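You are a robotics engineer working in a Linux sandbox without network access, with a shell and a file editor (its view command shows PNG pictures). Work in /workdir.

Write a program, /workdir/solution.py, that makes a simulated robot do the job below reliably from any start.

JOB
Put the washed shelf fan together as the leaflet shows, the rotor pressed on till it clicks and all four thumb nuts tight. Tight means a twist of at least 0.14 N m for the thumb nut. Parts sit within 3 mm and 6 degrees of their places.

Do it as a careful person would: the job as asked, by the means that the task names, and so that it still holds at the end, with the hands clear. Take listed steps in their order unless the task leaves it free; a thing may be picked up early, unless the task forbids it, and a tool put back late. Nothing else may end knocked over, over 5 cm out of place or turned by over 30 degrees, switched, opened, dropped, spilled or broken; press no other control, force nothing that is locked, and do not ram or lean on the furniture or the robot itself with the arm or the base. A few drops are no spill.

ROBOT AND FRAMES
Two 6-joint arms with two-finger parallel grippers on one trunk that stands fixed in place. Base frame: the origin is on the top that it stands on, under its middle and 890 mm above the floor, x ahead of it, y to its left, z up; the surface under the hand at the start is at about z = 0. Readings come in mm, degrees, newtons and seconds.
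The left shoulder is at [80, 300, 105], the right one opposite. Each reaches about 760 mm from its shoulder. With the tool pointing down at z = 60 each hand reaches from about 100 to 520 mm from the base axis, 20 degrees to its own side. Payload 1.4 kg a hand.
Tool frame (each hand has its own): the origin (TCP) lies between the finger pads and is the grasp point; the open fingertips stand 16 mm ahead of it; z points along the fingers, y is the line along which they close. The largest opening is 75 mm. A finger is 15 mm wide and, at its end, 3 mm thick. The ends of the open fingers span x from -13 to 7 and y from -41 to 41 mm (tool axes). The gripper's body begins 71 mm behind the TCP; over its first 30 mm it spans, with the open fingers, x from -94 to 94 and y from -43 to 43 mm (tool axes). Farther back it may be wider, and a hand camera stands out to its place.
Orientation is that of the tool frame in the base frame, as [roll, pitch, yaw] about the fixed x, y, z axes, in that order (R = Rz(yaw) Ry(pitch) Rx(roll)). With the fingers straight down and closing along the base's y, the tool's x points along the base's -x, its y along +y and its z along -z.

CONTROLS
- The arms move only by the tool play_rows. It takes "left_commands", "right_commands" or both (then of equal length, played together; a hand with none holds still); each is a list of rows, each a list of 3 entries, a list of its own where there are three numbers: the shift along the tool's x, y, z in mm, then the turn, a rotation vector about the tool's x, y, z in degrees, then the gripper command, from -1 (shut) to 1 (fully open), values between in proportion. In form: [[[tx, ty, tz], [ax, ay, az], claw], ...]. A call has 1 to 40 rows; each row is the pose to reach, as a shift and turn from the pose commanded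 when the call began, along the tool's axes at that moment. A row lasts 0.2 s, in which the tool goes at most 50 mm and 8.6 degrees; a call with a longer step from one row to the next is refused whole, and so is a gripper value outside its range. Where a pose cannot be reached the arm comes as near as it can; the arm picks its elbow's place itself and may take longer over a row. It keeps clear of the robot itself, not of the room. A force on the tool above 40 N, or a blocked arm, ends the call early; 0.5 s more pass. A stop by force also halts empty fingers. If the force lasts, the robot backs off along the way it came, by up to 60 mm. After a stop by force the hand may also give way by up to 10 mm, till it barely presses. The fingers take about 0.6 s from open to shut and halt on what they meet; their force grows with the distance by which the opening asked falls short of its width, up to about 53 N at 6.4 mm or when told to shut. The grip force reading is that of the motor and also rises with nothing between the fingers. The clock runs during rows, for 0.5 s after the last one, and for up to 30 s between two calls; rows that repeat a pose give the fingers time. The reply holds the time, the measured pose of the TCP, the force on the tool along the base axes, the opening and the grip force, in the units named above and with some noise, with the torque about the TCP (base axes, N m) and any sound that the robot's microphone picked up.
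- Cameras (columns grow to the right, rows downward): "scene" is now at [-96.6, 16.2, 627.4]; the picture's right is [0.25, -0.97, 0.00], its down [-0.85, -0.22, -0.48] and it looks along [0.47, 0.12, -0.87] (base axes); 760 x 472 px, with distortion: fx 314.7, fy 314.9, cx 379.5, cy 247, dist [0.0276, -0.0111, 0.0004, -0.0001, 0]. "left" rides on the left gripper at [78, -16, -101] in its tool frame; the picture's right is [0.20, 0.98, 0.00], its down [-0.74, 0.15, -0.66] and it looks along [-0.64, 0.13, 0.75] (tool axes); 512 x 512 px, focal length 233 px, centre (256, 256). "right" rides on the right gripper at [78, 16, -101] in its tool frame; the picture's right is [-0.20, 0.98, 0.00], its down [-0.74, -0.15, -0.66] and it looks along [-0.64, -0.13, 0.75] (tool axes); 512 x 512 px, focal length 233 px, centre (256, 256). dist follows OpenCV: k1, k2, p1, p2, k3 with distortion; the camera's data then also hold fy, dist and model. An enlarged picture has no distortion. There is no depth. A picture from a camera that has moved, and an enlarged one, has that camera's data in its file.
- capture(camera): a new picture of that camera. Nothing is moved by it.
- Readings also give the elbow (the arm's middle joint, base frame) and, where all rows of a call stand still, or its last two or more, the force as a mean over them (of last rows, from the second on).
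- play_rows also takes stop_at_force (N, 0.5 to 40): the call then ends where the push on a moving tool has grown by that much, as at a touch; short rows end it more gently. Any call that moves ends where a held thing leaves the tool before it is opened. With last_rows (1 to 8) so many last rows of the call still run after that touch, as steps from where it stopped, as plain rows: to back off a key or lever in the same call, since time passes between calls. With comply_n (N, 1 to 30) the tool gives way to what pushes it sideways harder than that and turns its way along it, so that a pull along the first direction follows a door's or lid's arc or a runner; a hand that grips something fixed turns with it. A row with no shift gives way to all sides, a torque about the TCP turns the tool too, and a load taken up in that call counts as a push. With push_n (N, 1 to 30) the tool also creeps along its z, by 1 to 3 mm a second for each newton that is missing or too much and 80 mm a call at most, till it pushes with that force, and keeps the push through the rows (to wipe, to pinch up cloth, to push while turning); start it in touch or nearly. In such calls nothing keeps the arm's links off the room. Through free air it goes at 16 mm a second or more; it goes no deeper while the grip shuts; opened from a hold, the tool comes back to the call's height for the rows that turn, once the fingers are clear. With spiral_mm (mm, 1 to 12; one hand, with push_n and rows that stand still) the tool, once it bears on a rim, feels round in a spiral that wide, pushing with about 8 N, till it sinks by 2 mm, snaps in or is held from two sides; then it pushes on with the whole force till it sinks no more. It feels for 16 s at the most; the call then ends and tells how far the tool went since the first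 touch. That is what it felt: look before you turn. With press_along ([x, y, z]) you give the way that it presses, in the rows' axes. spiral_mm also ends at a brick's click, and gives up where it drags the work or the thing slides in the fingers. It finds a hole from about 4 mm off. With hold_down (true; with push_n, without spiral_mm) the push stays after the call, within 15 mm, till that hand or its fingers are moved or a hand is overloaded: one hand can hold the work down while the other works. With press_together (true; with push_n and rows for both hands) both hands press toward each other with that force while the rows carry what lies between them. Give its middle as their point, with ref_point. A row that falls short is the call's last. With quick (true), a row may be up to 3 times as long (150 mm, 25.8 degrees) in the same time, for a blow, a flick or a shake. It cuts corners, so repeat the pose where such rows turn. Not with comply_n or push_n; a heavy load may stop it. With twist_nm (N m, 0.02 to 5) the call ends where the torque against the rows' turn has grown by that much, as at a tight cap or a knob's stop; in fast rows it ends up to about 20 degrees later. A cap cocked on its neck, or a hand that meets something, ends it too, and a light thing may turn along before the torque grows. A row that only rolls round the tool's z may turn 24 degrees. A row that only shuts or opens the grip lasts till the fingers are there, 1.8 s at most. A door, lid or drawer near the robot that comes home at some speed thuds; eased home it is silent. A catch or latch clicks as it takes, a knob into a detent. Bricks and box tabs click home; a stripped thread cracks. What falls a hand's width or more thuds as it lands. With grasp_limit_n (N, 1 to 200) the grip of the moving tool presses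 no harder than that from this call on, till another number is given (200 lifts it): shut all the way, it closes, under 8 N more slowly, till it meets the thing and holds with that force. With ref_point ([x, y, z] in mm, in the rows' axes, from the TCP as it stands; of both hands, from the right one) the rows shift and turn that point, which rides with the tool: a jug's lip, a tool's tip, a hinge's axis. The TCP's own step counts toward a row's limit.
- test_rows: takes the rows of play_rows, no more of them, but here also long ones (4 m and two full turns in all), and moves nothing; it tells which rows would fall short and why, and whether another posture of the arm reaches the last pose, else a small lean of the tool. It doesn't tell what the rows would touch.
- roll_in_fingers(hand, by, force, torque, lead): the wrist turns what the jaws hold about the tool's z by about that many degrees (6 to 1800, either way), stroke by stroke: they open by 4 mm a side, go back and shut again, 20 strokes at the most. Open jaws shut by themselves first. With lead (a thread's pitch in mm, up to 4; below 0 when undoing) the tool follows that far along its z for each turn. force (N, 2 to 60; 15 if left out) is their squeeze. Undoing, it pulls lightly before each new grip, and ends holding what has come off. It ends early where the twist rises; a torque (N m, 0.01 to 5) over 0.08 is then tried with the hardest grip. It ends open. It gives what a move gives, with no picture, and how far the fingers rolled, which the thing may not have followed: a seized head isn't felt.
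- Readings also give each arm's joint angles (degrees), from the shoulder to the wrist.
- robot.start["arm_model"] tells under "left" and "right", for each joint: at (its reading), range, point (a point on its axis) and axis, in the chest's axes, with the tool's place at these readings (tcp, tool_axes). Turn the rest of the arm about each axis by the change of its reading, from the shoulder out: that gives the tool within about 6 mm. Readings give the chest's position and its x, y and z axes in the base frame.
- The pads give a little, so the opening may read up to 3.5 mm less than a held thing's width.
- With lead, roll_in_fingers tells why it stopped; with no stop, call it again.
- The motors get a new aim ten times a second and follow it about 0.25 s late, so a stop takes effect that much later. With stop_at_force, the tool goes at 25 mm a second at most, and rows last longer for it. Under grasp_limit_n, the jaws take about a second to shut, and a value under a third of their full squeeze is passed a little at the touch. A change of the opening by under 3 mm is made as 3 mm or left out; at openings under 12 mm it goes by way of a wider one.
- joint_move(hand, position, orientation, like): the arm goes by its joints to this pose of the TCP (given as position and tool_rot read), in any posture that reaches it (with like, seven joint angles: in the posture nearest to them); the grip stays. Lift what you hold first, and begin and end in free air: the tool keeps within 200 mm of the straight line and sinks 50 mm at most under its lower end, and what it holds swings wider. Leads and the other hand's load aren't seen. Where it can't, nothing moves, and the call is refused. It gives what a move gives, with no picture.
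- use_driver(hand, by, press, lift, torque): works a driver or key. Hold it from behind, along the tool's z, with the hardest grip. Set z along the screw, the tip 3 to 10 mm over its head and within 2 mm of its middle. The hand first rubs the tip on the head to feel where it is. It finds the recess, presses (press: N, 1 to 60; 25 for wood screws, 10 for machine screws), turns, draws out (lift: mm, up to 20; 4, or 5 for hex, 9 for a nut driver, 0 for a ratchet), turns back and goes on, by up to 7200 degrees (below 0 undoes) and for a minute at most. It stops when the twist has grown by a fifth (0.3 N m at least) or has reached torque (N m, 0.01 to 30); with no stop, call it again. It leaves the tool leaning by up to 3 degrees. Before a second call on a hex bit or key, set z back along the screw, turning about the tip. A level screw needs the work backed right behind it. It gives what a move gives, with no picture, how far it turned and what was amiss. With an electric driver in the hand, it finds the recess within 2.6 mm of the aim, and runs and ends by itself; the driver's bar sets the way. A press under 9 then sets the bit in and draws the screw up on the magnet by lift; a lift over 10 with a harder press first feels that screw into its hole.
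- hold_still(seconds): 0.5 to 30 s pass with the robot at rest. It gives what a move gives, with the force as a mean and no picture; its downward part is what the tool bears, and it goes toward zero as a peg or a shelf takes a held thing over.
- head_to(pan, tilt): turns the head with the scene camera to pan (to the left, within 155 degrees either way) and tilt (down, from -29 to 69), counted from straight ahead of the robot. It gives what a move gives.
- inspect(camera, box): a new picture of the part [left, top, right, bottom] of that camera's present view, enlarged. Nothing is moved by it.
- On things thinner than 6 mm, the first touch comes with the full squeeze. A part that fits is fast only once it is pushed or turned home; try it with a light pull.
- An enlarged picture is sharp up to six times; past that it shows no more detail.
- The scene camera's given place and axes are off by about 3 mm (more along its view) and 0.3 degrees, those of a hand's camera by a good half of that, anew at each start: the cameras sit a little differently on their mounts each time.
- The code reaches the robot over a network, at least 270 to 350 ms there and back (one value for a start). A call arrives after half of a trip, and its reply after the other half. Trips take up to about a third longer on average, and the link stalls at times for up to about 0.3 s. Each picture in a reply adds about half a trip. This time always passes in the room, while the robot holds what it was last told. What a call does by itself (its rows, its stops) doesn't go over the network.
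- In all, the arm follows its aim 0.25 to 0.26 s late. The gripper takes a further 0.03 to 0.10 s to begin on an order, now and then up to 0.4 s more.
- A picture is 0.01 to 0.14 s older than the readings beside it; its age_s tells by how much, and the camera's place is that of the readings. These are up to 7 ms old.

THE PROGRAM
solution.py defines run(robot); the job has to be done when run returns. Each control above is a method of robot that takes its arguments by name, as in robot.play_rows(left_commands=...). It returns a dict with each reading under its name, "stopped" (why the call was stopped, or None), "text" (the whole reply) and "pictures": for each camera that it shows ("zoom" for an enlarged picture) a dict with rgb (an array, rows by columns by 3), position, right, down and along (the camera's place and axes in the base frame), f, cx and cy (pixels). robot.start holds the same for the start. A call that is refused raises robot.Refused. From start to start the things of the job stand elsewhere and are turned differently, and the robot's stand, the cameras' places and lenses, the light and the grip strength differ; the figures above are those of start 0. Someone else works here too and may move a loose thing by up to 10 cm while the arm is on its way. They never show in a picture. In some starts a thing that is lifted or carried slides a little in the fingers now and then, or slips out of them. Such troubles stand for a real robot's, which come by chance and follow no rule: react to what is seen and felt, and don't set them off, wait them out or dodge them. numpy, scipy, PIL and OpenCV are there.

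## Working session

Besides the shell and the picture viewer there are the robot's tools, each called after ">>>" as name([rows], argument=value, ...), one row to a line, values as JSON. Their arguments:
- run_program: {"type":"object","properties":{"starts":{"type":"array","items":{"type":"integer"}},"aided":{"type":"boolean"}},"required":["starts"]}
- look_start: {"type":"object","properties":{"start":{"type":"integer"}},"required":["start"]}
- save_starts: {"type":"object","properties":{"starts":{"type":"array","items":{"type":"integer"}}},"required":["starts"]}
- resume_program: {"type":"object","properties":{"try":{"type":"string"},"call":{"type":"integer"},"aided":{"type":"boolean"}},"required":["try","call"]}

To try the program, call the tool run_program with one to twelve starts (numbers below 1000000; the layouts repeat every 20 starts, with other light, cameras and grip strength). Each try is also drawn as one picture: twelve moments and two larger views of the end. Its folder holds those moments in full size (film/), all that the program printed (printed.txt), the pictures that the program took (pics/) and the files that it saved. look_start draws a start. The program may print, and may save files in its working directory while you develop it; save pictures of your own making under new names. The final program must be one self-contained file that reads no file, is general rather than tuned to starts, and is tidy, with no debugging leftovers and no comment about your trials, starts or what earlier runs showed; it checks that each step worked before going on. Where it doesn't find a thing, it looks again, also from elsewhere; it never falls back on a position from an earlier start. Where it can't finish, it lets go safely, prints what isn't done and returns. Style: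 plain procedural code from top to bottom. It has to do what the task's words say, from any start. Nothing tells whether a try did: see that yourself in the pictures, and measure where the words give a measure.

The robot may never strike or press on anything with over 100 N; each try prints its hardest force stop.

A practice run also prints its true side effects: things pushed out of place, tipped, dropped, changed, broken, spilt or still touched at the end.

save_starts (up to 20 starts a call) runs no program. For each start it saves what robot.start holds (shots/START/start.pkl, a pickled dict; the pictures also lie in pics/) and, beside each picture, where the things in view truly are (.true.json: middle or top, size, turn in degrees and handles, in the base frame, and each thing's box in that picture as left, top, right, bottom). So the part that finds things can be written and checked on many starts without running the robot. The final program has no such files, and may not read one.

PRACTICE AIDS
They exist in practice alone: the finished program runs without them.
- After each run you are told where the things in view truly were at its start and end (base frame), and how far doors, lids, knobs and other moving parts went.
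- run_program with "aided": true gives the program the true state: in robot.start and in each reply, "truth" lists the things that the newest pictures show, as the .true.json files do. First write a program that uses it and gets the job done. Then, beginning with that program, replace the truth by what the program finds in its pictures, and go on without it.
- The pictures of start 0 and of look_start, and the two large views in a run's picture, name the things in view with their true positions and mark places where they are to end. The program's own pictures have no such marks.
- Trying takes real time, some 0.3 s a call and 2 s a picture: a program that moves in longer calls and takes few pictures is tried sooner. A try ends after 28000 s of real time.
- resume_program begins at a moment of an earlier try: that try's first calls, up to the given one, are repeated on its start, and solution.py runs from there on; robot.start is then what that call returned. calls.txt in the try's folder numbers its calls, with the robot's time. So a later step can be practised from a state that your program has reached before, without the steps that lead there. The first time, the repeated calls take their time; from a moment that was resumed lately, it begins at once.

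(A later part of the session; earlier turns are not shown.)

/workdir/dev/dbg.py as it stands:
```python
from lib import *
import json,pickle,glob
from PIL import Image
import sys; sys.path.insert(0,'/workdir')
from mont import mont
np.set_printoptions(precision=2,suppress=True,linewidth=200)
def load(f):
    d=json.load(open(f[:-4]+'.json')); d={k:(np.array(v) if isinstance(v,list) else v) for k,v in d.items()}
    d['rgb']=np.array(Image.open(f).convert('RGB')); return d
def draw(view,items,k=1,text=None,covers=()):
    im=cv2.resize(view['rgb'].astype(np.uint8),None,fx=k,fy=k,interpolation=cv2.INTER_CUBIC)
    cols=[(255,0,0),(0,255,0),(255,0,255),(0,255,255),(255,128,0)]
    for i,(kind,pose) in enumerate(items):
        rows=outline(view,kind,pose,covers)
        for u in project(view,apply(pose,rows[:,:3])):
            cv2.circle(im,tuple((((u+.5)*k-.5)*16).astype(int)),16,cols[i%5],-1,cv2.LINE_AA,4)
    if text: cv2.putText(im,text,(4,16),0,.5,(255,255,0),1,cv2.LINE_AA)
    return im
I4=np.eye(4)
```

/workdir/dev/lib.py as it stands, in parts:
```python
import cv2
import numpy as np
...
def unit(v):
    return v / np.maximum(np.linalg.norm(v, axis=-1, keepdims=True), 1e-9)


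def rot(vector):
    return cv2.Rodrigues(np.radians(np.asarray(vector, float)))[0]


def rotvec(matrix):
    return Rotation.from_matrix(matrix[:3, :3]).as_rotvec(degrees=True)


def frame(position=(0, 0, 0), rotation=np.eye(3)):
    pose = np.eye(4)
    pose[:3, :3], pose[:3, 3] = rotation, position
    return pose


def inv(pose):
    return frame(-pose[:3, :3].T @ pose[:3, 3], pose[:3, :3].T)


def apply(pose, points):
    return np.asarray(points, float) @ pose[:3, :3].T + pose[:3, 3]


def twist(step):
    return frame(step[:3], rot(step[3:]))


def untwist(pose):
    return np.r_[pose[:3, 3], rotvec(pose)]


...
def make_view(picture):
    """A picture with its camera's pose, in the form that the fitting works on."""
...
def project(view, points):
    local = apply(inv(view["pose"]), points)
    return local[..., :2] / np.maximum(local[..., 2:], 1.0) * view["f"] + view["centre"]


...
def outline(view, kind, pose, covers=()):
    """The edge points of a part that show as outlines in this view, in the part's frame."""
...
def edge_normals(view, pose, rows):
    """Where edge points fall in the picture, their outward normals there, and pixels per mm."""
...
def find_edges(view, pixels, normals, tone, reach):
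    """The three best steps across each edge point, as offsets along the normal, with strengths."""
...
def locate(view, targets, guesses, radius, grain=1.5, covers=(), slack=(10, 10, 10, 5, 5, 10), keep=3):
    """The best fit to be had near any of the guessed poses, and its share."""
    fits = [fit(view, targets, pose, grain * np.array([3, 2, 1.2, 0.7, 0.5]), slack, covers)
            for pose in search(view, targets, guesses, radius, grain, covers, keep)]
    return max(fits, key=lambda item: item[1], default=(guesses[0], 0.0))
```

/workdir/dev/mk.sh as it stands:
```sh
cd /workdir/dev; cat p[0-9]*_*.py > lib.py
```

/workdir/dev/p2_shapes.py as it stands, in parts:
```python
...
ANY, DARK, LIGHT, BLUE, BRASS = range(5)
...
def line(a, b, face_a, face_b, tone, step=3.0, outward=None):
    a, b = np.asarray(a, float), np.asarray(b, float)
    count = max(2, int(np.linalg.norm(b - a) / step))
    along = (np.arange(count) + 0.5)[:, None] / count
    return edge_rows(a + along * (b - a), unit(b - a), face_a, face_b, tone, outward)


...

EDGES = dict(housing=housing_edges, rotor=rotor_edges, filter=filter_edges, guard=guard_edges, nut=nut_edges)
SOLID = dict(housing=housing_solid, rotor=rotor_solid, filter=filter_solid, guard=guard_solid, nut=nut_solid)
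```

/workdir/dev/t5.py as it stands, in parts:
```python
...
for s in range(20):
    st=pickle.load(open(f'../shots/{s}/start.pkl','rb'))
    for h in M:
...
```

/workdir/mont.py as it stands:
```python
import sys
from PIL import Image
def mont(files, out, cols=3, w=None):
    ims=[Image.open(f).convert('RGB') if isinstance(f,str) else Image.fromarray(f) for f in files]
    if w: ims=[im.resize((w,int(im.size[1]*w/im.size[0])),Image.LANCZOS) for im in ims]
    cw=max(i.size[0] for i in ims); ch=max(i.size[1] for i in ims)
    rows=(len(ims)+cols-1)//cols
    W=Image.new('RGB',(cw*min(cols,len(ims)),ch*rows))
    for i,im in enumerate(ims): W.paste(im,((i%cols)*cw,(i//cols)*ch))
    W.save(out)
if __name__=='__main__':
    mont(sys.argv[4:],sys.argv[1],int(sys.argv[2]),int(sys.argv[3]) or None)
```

View /tmp/a.png

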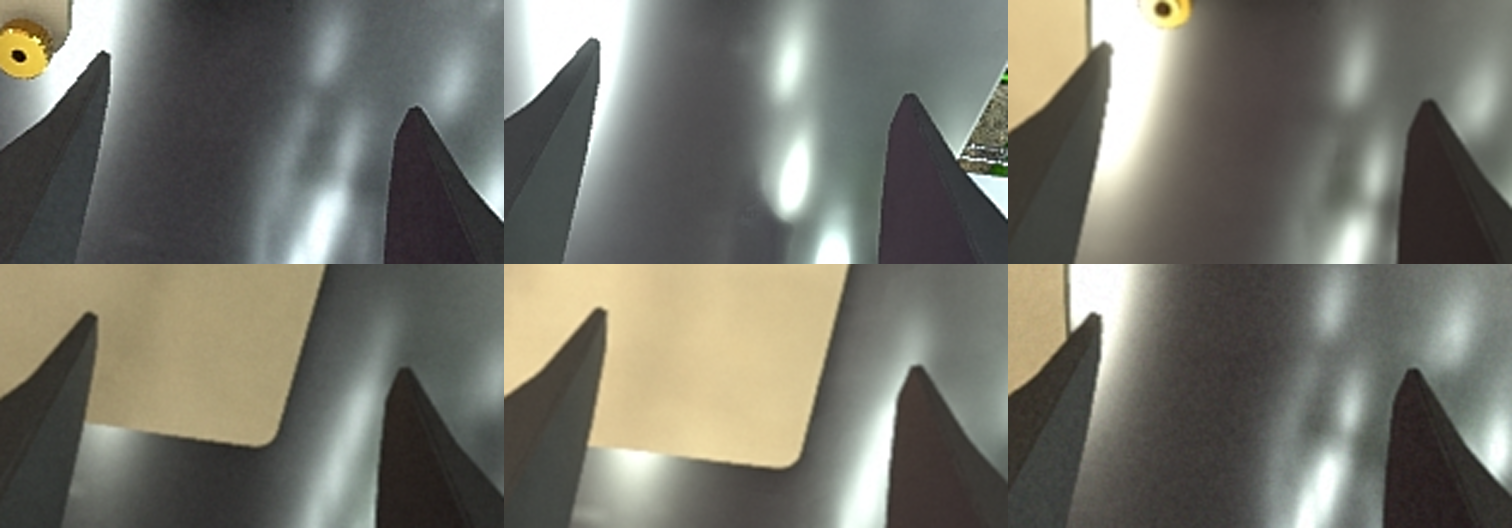

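```bash
cd /workdir/dev; sed -i 's/^import cv2$/from types import SimpleNamespace\n\nimport cv2/' p1_geom.py; cat > p4_arm.py <<'EOF'
# ---------------------------------------------------------------- the arms
# arm.q is what the motors read, arm.lag how far the command lies beyond that (friction, load),
# and arm.bias + arm.gap how far the real joints lie from the reading (offsets, backlash).

JOINTS = [0, 1, 3, 4, 5, 6]
FRICTION = np.array([0.18, 0.55, 0.25, 0.28, 0.28, 0.28])
BACKLASH = np.array([0.17, 0, 0, 0, 0, 0])


def reading_pose(reply, hand):
    turn = Rotation.from_euler("xyz", reply[hand + "_tool_rot"], degrees=True).as_matrix()
    return frame(reply[hand + "_position"], turn)


def make_arm(robot, hand):
    start = robot.start
    model, chest = start["arm_model"][hand], np.array(start["chest position"])
    arm = SimpleNamespace(
        robot=robot, hand=hand, at=np.array(model["at"])[JOINTS], limits=np.array(model["range"])[JOINTS],
        points=np.array(model["point"])[JOINTS] + chest, axes=unit(np.array(model["axis"])[JOINTS]),
        rest=frame(model["tcp"] + chest, Rotation.from_matrix(np.transpose(model["tool_axes"])).as_matrix()),
        bias=np.zeros(6), gap=np.zeros(6), lag=np.zeros(6), claw=1.0, held=None)
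    arm.q = arm.at
    arm.mount = inv(reading_pose(start, hand)) @ make_view(start["pictures"][hand])["pose"]
    arm.given_mount = arm.mount
    take_reading(arm, start)
    return arm


def forward(arm, q):
    """The tool's pose at these joint angles, the Jacobian (per degree) and the joints' places."""
    pose, points, axes = np.eye(4), np.empty((6, 3)), np.empty((6, 3))
    for i in range(6):
        points[i], axes[i] = apply(pose, arm.points[i]), pose[:3, :3] @ arm.axes[i]
        turn = rot(axes[i] * (q[i] - arm.at[i]))
        pose = frame(points[i] - turn @ points[i], turn) @ pose
    pose = pose @ arm.rest
    return pose, np.vstack([np.radians(np.cross(axes, pose[:3, 3] - points)).T, axes.T]), points


def solve(arm, pose, q):
    """Joint angles near q that come as close as possible to pose, and whether they reach it."""
    q = np.array(q, float)
    for _ in range(30):
        now, jacobian, _ = forward(arm, q)
        error = np.r_[pose[:3, 3] - now[:3, 3], np.degrees(cv2.Rodrigues(pose[:3, :3] @ now[:3, :3].T)[0][:, 0])]
        if np.abs(error).max() < 0.01:
            return q, True
        step = np.linalg.solve(jacobian.T @ jacobian + 1e-3 * np.eye(6), jacobian.T @ error)
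        q += step * min(1, 30 / np.abs(step).max())
    return q, False


def take_reading(arm, reply):
    q = solve(arm, reading_pose(reply, arm.hand), np.array(reply[arm.hand + "_joint angles"])[JOINTS])[0]
    arm.gap = np.clip(arm.gap - (q - arm.q), -BACKLASH, BACKLASH)
    arm.q, arm.reply = q, reply
    arm.width = reply[arm.hand + "_width"]


def true_joints(arm):
    return arm.q + arm.bias + arm.gap


def tool(arm):
    return forward(arm, true_joints(arm))[0]


def play(arm, commands, **options):
    """Send a list of joint commands as rows."""
    for first in range(0, len(commands), 40):
        start = inv(forward(arm, arm.q + arm.lag)[0])
        steps = [untwist(start @ forward(arm, q)[0]) for q in commands[first:first + 40]]
        rows = [[step[:3].tolist(), step[3:].tolist(), arm.claw] for step in steps]
        reply = arm.robot.play_rows(**{arm.hand + "_commands": rows}, **options)
        take_reading(arm, reply)
        arm.lag = np.clip(commands[first:first + 40][-1] - arm.q, -1.5 * FRICTION, 1.5 * FRICTION)
        if reply["stopped"]:
            arm.lag = np.zeros(6)
            break
    return reply


def commands_for(arm, path, gain=1.0):
    """Joint commands that lead the real joints along path, against friction and backlash."""
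    held, lead, commands = true_joints(arm), arm.lag - arm.gap, []
    for q in path:
        moving = np.abs(q - held) > 0.04
        lead = np.where(moving, np.sign(q - held) * (gain * FRICTION + BACKLASH), lead)
        held = np.where(moving, q, held)
        commands.append(held - arm.bias + lead)
    return commands


def straight(arm, start, goal, q, step, turn_step=6.0):
    """Joint angles along the straight way from pose start (at q) to pose goal."""
    shift, turn = goal[:3, 3] - start[:3, 3], rotvec(goal[:3, :3] @ start[:3, :3].T)
    count = int(max(np.linalg.norm(shift) / step, np.linalg.norm(turn) / turn_step)) + 1
    path = []
    for part in np.arange(1, count + 1) / count:
        q = solve(arm, frame(start[:3, 3] + part * shift, rot(part * turn) @ start[:3, :3]), q)[0]
        path.append(q)
    return path


def move(arm, goal, step=20.0, gain=1.0, hold=1, **options):
    path = straight(arm, tool(arm), goal, true_joints(arm), step)
    return play(arm, commands_for(arm, path + path[-1:] * hold, gain), **options)


def grip(arm, opening, **options):
    arm.claw = float(np.clip(opening / 37.5 - 1, -1, 1))
    return play(arm, [arm.q + arm.lag] * 2, **options)


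def down(yaw, lean=0.0):
    """The tool pointing down and facing yaw, its fingers leaning forward by lean."""
    return rot(Z * yaw) @ rot(Y * (180 - lean))

EOF
sh mk.sh; cd ..; cat > solution.py <<'EOF'
import sys; sys.path.insert(0,'/workdir/dev')
from lib import *
import pickle
def run(robot):
    np.set_printoptions(precision=2,suppress=True,linewidth=200)
    A={h:make_arm(robot,h) for h in('left','right')}
    log={}
    a=A['right']
    move(a,frame((300,-150,130),down(30,10)))
    rng=np.random.default_rng(0)
    for mode in('g1','g.6','dith'):
        E=[]
        for k in range(10):
            goal=frame(np.array([300,-120,100])+rng.uniform(-6,6,3),down(30+rng.uniform(-2,2),5+rng.uniform(-2,2)))
            es=[]
            for it in range(3):
                if mode=='dith':
                    q=solve(a,goal,a.q)[0]
                    play(a,[q+FRICTION*s for s in(2,2,-1.8,-1.8,1.4,1.4,-1,-1,.6,.6,-.3,-.3,0)])
                else: move(a,goal,gain=1 if mode=='g1' else .6)
                e=untwist(inv(goal)@tool(a)); es.append([np.hypot(*e[:2]),abs(e[2]),np.linalg.norm(e[3:])])
            E.append(es)
        E=np.array(E); print(mode,'xy',E[:,:,0].T,'mean',E.mean(0).T,sep='\n')
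    for h,p in(('right',(330,-190,90)),('left',(330,110,90))):
        a=A[h]
        move(a,frame(np.array(p)+[0,0,30],down(0,15))); move(a,frame(p,down(0,0)))
        for w in(75,55,35,15,0):
            grip(a,w); r=robot.hold_still(seconds=.5); take_reading(a,r)
            log[h,w]=(a.width,reading_pose(r,h),robot.inspect(camera=h,box=[146,170,366,390])['pictures']['zoom'])
        grip(a,75)
    a=A['left']; grip(a,30)
    move(a,frame((330,110,110),down(-25,0)))
    a=A['right']; move(a,frame((300,-120,150),down(30,20))); move(a,frame((300,-10,170),down(75,55)))
    log['side']=robot.inspect(camera='right',box=[106,106,406,406])['pictures']['zoom']
    log['scene']=robot.inspect(camera='scene',box=[300,80,480,220])['pictures']['zoom']
    pickle.dump(log,open('log.pkl','wb'))
EOF
```

```text
(no output)
```

>>> run_program(starts=[0])

```text
start 0: the program ran to its end; ended at 229 s after 133 calls; force stops 0; side effects: none; picture: runs/006_start0/film.png
truly, at the start (base frame, mm): dust filter middle [212.0, -210.0, 18.0], turned -86.0 degrees; wire guard middle [143.0, -23.0, 19.0], turned 101.0 degrees; seven-vane rotor middle [167.0, 161.0, 27.0], turned 45.0 degrees; thumb nut middle [319.0, 150.0, 20.0], turned -132.0 degrees; thumb nut middle [443.0, 216.0, 20.0], turned -31.0 degrees; thumb nut middle [377.0, 29.0, 20.0], turned -171.0 degrees; thumb nut middle [417.0, 109.0, 20.0], turned -126.0 degrees; fan leaflet middle [547.0, -100.0, 133.0], turned -90.0 degrees; misting bottle trigger middle [219.0, 458.0, 184.0], turned to -0.0 degrees (shut 0.0, open 20.0); misting bottle middle [189.0, 463.0, 114.0], turned 170.0 degrees; fan housing middle [290.0, -30.0, 44.0], turned -90.0 degrees; fan work board middle [290.0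, -30.0, 12.0], turned -90.0 degrees
truly, at the end (base frame, mm): dust filter middle [212.0, -210.0, 18.0], turned -86.0 degrees; wire guard middle [143.0, -23.0, 19.0], turned 101.0 degrees; seven-vane rotor middle [167.0, 161.0, 27.0], turned 45.0 degrees; thumb nut middle [319.0, 150.0, 20.0], turned -132.0 degrees; thumb nut middle [443.0, 216.0, 20.0], turned -31.0 degrees; thumb nut middle [377.0, 29.0, 20.0], turned -171.0 degrees; thumb nut middle [417.0, 109.0, 20.0], turned -126.0 degrees; fan housing middle [290.0, -30.0, 44.0], turned -90.0 degrees; fan work board middle [290.0, -30.0, 12.0], turned -90.0 degrees; fan leaflet middle [547.0, -100.0, 133.0], turned -90.0 degrees; misting bottle trigger middle [219.0, 458.0, 184.0], turned to -0.0 degrees (shut 0.0, open 20.0); misting bottle middle [189.0, 463.0, 114.0], turned 170.0 degrees
truly, parts that move: misting bottle trigger turns from 0 (shut) to 20 (open) degrees: -0 at the start, -0 to -0 on the way, -0 at the end
g1
xy
[[1.94 1.06 1.67 1.94 1.36 0.59 0.63 0.7  1.34 1.9 ]
 [0.94 0.84 0.2  1.13 0.73 1.25 0.71 0.26 1.33 1.65]
 [0.55 0.4  0.16 1.47 0.95 1.23 0.55 0.08 1.14 1.06]]
mean
[[1.31 0.9  0.76]
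 [0.87 0.72 0.52]
 [0.35 0.24 0.25]]
g.6
xy
[[3.25 1.7  1.45 1.74 1.53 1.12 2.21 1.74 2.49 1.12]
 [0.32 0.79 0.53 0.98 0.95 0.99 0.79 1.74 1.6  1.03]
 [0.15 0.76 0.45 0.38 0.95 0.58 0.8  2.21 0.88 0.42]]
mean
[[1.84 0.97 0.76]
 [1.84 1.42 1.29]
 [0.42 0.32 0.29]]
dith
xy
[[1.24 2.07 1.27 0.91 2.28 1.6  0.48 1.46 1.32 0.77]
 [2.29 1.01 0.57 0.96 0.77 1.59 1.6  0.65 0.57 1.1 ]
 [0.75 0.93 0.91 0.58 2.47 1.55 0.99 1.48 2.   0.9 ]]
mean
[[1.34 1.11 1.26]
 [0.73 0.95 0.89]
 [0.34 0.31 0.32]]
```

```bash
cd /workdir; python3 -c "
import pickle,numpy as np
from mont import mont
L=pickle.load(open('runs/006_start0/log.pkl','rb'))
print([(k,v[0]) for k,v in L.items() if isinstance(k,tuple)])
mont([L['right',w][2]['rgb'] for w in(75,35,0)]+[L['left',35][2]['rgb'],L['side']['rgb'],L['scene']['rgb'][:,120:632]],'/tmp/a.png',3)
"
```

```text
[(('right', 75), 75.0), (('right', 55), 55.0), (('right', 35), 35.0), (('right', 15), 15.0), (('right', 0), 0.0), (('left', 75), 75.0), (('left', 55), 55.0), (('left', 35), 35.0), (('left', 15), 15.0), (('left', 0), 0.0)]
```

View /tmp/a.png

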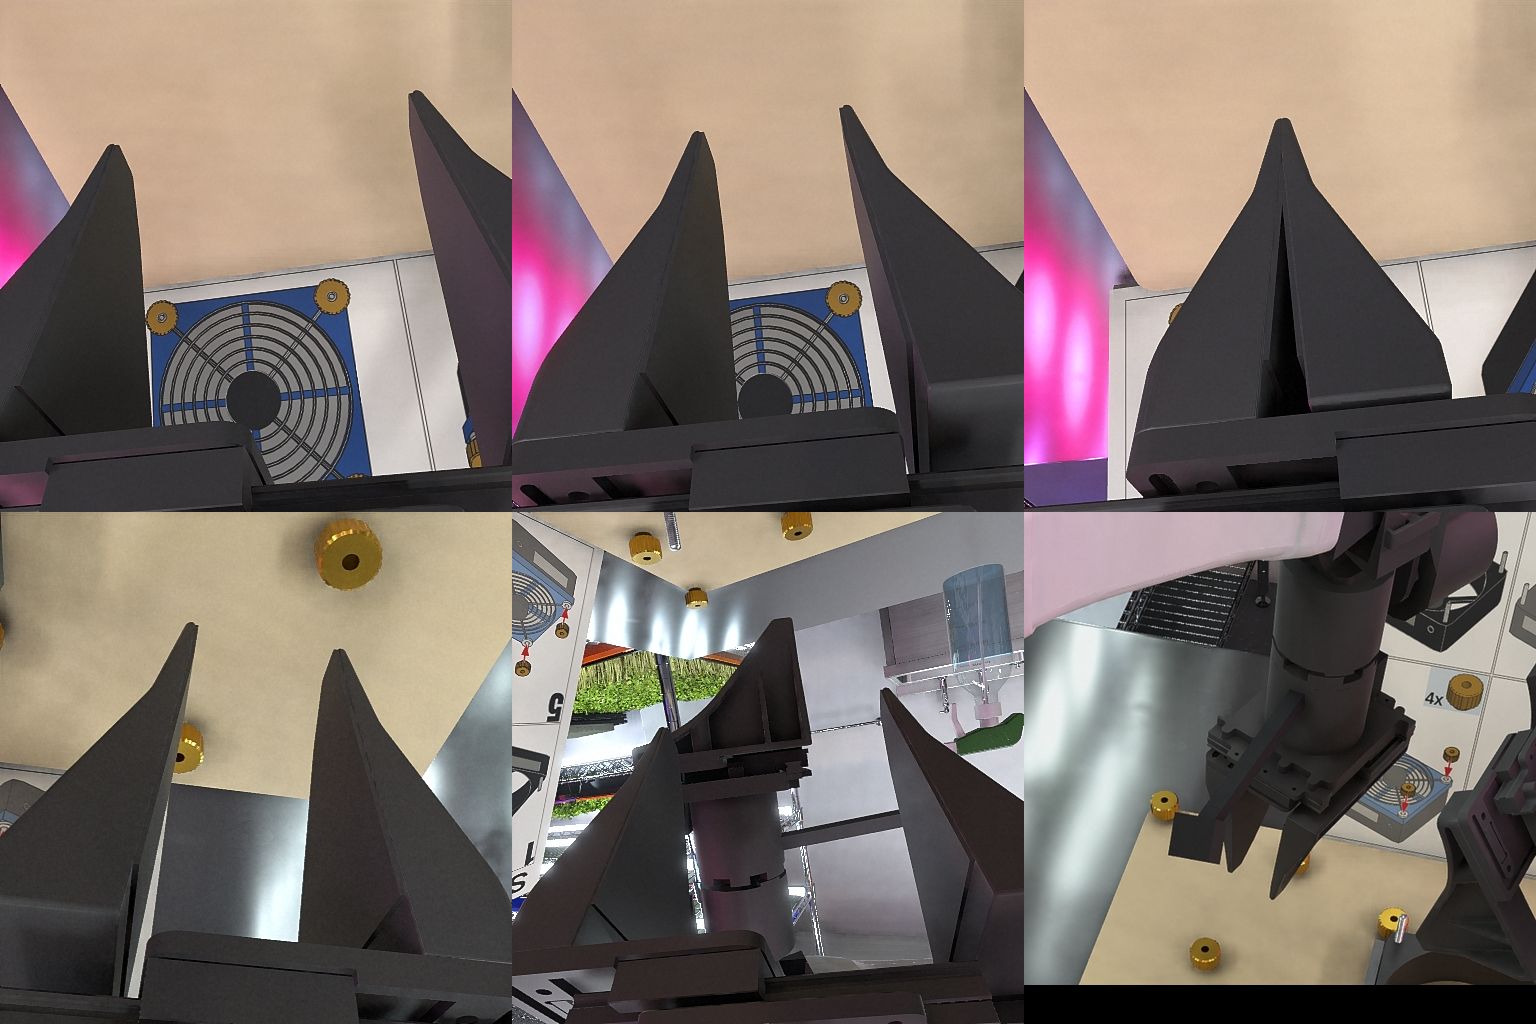

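```bash
cd /workdir/dev; cat > t6.py <<'EOF'
from dbg import *
from scipy.optimize import least_squares
L=pickle.load(open('../runs/006_start0/log.pkl','rb'))
obs={'tip':[('right',75,-1,113,145),('right',75,1,415,91),('right',35,-1,187,131),('right',35,1,334,105),('left',35,-1,192,110),('left',35,1,339,137)],
'knee':[('right',75,-1,80,207),('right',75,1,474,155),('right',35,-1,152,203),('right',35,1,375,168),('right',0,-1,230,190),('right',0,1,290,185),('left',35,-1,152,178),('left',35,1,380,213)],
'far':[('right',75,-1,133,178),('right',75,1,410,127),('right',35,-1,203,165),('left',35,1,323,172)],
'base':[('right',35,-1,28,365),('right',0,-1,136,342),('right',0,1,417,342)]}
for n,o in obs.items():
    def res(x):
        out=[]
        for h,w,s,u,v in o:
            _,T,pic=L[h,w]; V=make_view(pic)
            out+=list(project(V,apply(T,[x[0],s*(w/2+x[1]),x[2]]))-[u,v])
        return out
    r=least_squares(res,[0,2,0]); print(n,r.x,r.fun)
V=make_view(L['side']); print(V['pose'],V['f'])
EOF
python3 t6.py; python3 -c "
import pickle,cv2,numpy as np
from PIL import Image
L=pickle.load(open('/workdir/runs/006_start0/log.pkl','rb'))
a=L['side']['rgb'][90:290,150:320]; b=L['right',75][2]['rgb'][120:320,30:200]
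Image.fromarray((np.hstack([cv2.resize(x,None,fx=4,fy=4,interpolation=cv2.INTER_CUBIC) for x in(a,b)])/255.).__pow__(.6).__mul__(255).astype('uint8')).save('/tmp/a.png')"
```

```text
tip [ 2.88  1.88 17.63] [-3.93  2.73 -5.14  3.46 -4.85  3.74 -3.86  3.68 -8.12 -6.12 -7.13 -7.09]
knee [ 0.19  7.98 -6.25] [-11.14  12.82 -11.29   1.82  -1.97   3.68  -4.48   3.57  -6.95   4.92   2.01  -1.06  -7.74 -11.67 -15.29 -11.67]
far [-16.26   4.2   28.4 ] [-0.23  0.51  1.44  4.7  -6.23  2.81 -6.32 -8.47]
base [ -3.92  26.08 -43.93] [  9.3    4.37 -11.15  16.57  -6.35 -18.13]
[[  -0.91    0.12    0.39  251.3 ]
 [   0.37   -0.15    0.92 -130.  ]
 [   0.17    0.98    0.1   163.5 ]
 [   0.      0.      0.      1.  ]] 398.3
```

View /tmp/a.png

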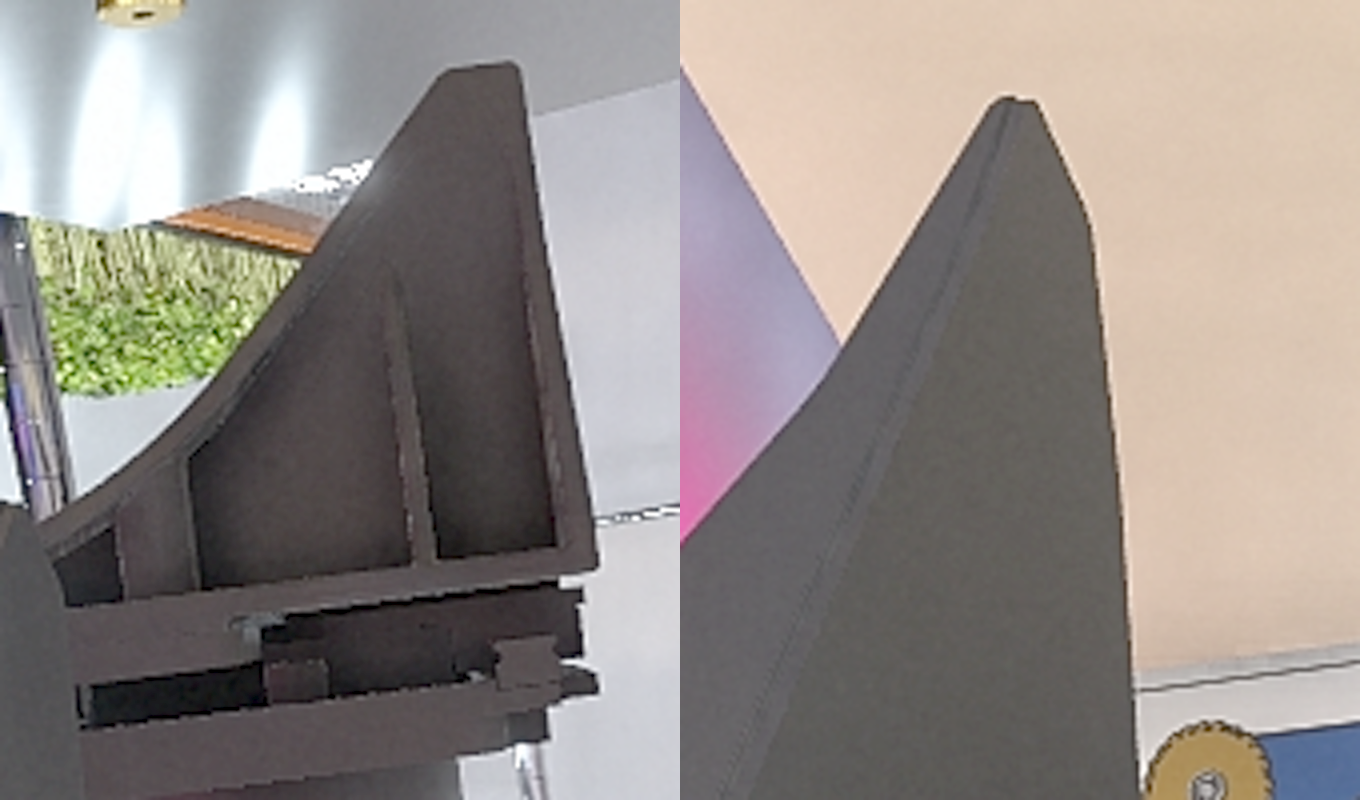

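```bash
cd /workdir/dev; python3 - <<'EOF'
s=open('p2_shapes.py').read()
s=s.replace("EDGES = dict(",'''FINGER = np.array([[5., 22, -35], [6.5, 6, 0], [6, 2.5, 15.5], [6, 0, 16], [-6.5, 0, 16], [-26, 0, -14]])


def finger_edges(eye):
    """The finger on the +y side, its pad in the plane y = 0."""
    faces = [(X, Y), (X, Y), (X, Z), (-Y, Z), (-Y, unit(Z * 0.6 - X))]
    return np.vstack([line(a, b, *two, DARK, 1.5) for a, b, two in zip(FINGER, FINGER[1:], faces)])


def finger_solid(p):
    x, y, back = p[..., 0], p[..., 1], 16 - p[..., 2]
    return ((back > 0) & (back < 80) & (x < 6.5) & (x > -7 - 0.65 * back)
            & (y > 0) & (y < np.maximum(2.5 + 0.22 * back, 0.45 * back - 1.5)))


def fingers(width):
    """Where the two fingers are in the tool's frame; the second is the mirror image of the first."""
    return [("finger", frame(Y * side * width / 2, np.diag([1.0, side, 1.0]))) for side in (1, -1)]


EDGES = dict(finger=finger_edges, ''').replace("SOLID = dict(","SOLID = dict(finger=finger_solid, ")
open('p2_shapes.py','w').write(s)
EOF
sh mk.sh; cat > t7.py <<'EOF'
from dbg import *
import lib
L=pickle.load(open('../runs/006_start0/log.pkl','rb'))
items=[]
for k,val in L.items():
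    if isinstance(k,tuple) and k[1]>0: items.append(((0,k[0]),make_view(val[2]),val[1],val[0]))
for s in range(1,20):
    st=pickle.load(open(f'../shots/{s}/start.pkl','rb'))
    for h in('left','right'): items.append(((s,h),make_view(st['pictures'][h]),reading_pose(st,h),75))
keys=sorted({i[0] for i in items}); off={k:np.zeros(6) for k in keys}
for k,v,T,w in items:
    p,s=locate(v,fingers(w),[T],5,.6,slack=(2,2,2,.2,.2,.2)); off[k]=untwist(inv(T)@p)
F=lib.FINGER
for it in range(8):
    A=[];b=[];W=[];good={}
    for k,v,T,w in items:
        p=T@twist(off[k])
        for _,place in fingers(w):
            P=p@place; eye=apply(inv(P),v['pose'][:3,3]); rows=outline(v,'finger',P)
            px,n,sc=edge_normals(v,P,rows); o,st=find_edges(v,px,n,rows[:,15],max(3,(2 if it<4 else 1)*np.median(sc)))
            a=np.zeros((len(rows),18+6*len(keys)))
            G=np.column_stack([np.sum((project(v,apply(P,rows[:,:3]+.01*e))-px)*n,1)/.01 for e in np.eye(3)])
            for i,r in enumerate(rows):
                seg=np.argmax([abs(unit(F[j+1]-F[j])@r[3:6]) for j in range(5)]); t=np.linalg.norm(r[:3]-F[seg])/np.linalg.norm(F[seg+1]-F[seg])
                a[i,3*seg:3*seg+3]=G[i]*(1-t); a[i,3*seg+3:3*seg+6]=G[i]*t
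            j=18+6*keys.index(k)
            a[:,j:j+6]=np.column_stack([np.sum((project(v,apply(p@twist(.01*e)@place,rows[:,:3]))-px)*n,1)/.01 for e in np.eye(6)])
            A.append(a);b.append(o[:,0]);W.append(st[:,0]>.15); good.setdefault(k,[]).append(np.mean((st[:,0]>.15)&(abs(o[:,0])<.7)))
    A=np.vstack(A);b=np.concatenate(b);W=np.concatenate(W)
    pr=np.r_[np.ones(18)*1.,np.tile(1/np.array([1.3,1.3,1.3,.15,.15,.15])**2,len(keys))]; x0=np.r_[np.zeros(18),np.concatenate([off[k] for k in keys])]
    pr[[9+2,12+2,9+1,12+1]]=100
    x=np.zeros(A.shape[1])
    for c in(2,1.5,1,.7,.5):
        w=W/(1+((b-A@x)/c)**2)**2; x=np.linalg.solve(A.T@(A*w[:,None])+np.diag(pr),A.T@(w*b)-pr*x0)
    F+=x[:18].reshape(6,3)
    for i,k in enumerate(keys): off[k]=off[k]+x[18+6*i:24+6*i]
print(F,np.median(abs(b-A@x)[W]))
O=np.array([off[k] for k in keys]); print(O[0::2].mean(0),O[1::2].mean(0),O.std(0),np.abs(O).max(0)); print(np.array([np.mean(good[k]) for k in keys]))
print(O[:4])
mont([draw(v,[(n,T@twist(off[k])@pl) for n,pl in fingers(w)])[60:400] for k,v,T,w in (items[0],items[2],items[6])],'/tmp/a.png',3)
EOF
python3 t7.py
```

```text
[[  5.96  17.94 -36.87]
 [  5.78   7.5  -11.69]
 [  5.69   2.65  15.43]
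 [  5.05   0.32  16.04]
 [ -6.14   0.18  15.76]
 [-29.14   0.55 -11.93]] 0.12353161975528587
[-0.24  0.47 -0.7  -0.03 -0.01  0.01] [ 0.23 -0.02  0.63 -0.02  0.01  0.  ] [1.59 1.22 1.51 0.06 0.05 0.04] [3.65 2.91 3.66 0.18 0.2  0.12]
[0.66 0.87 0.99 0.95 0.98 0.99 0.99 1.   0.97 1.   0.96 1.   0.98 0.99 0.94 0.99 0.97 0.96 1.   0.99 0.99 0.89 1.   1.   0.96 0.95 0.96 0.92 0.97 1.   0.94 0.99 0.97 0.96 1.   0.96 0.97 0.97 0.95
 0.96]
[[-2.62  2.03 -0.31 -0.18  0.17  0.1 ]
 [-1.35  1.05  1.48 -0.18  0.2  -0.12]
 [ 0.11 -2.   -0.14 -0.03  0.02  0.01]
 [-0.33 -0.41  2.58 -0.03 -0.03  0.01]]
```

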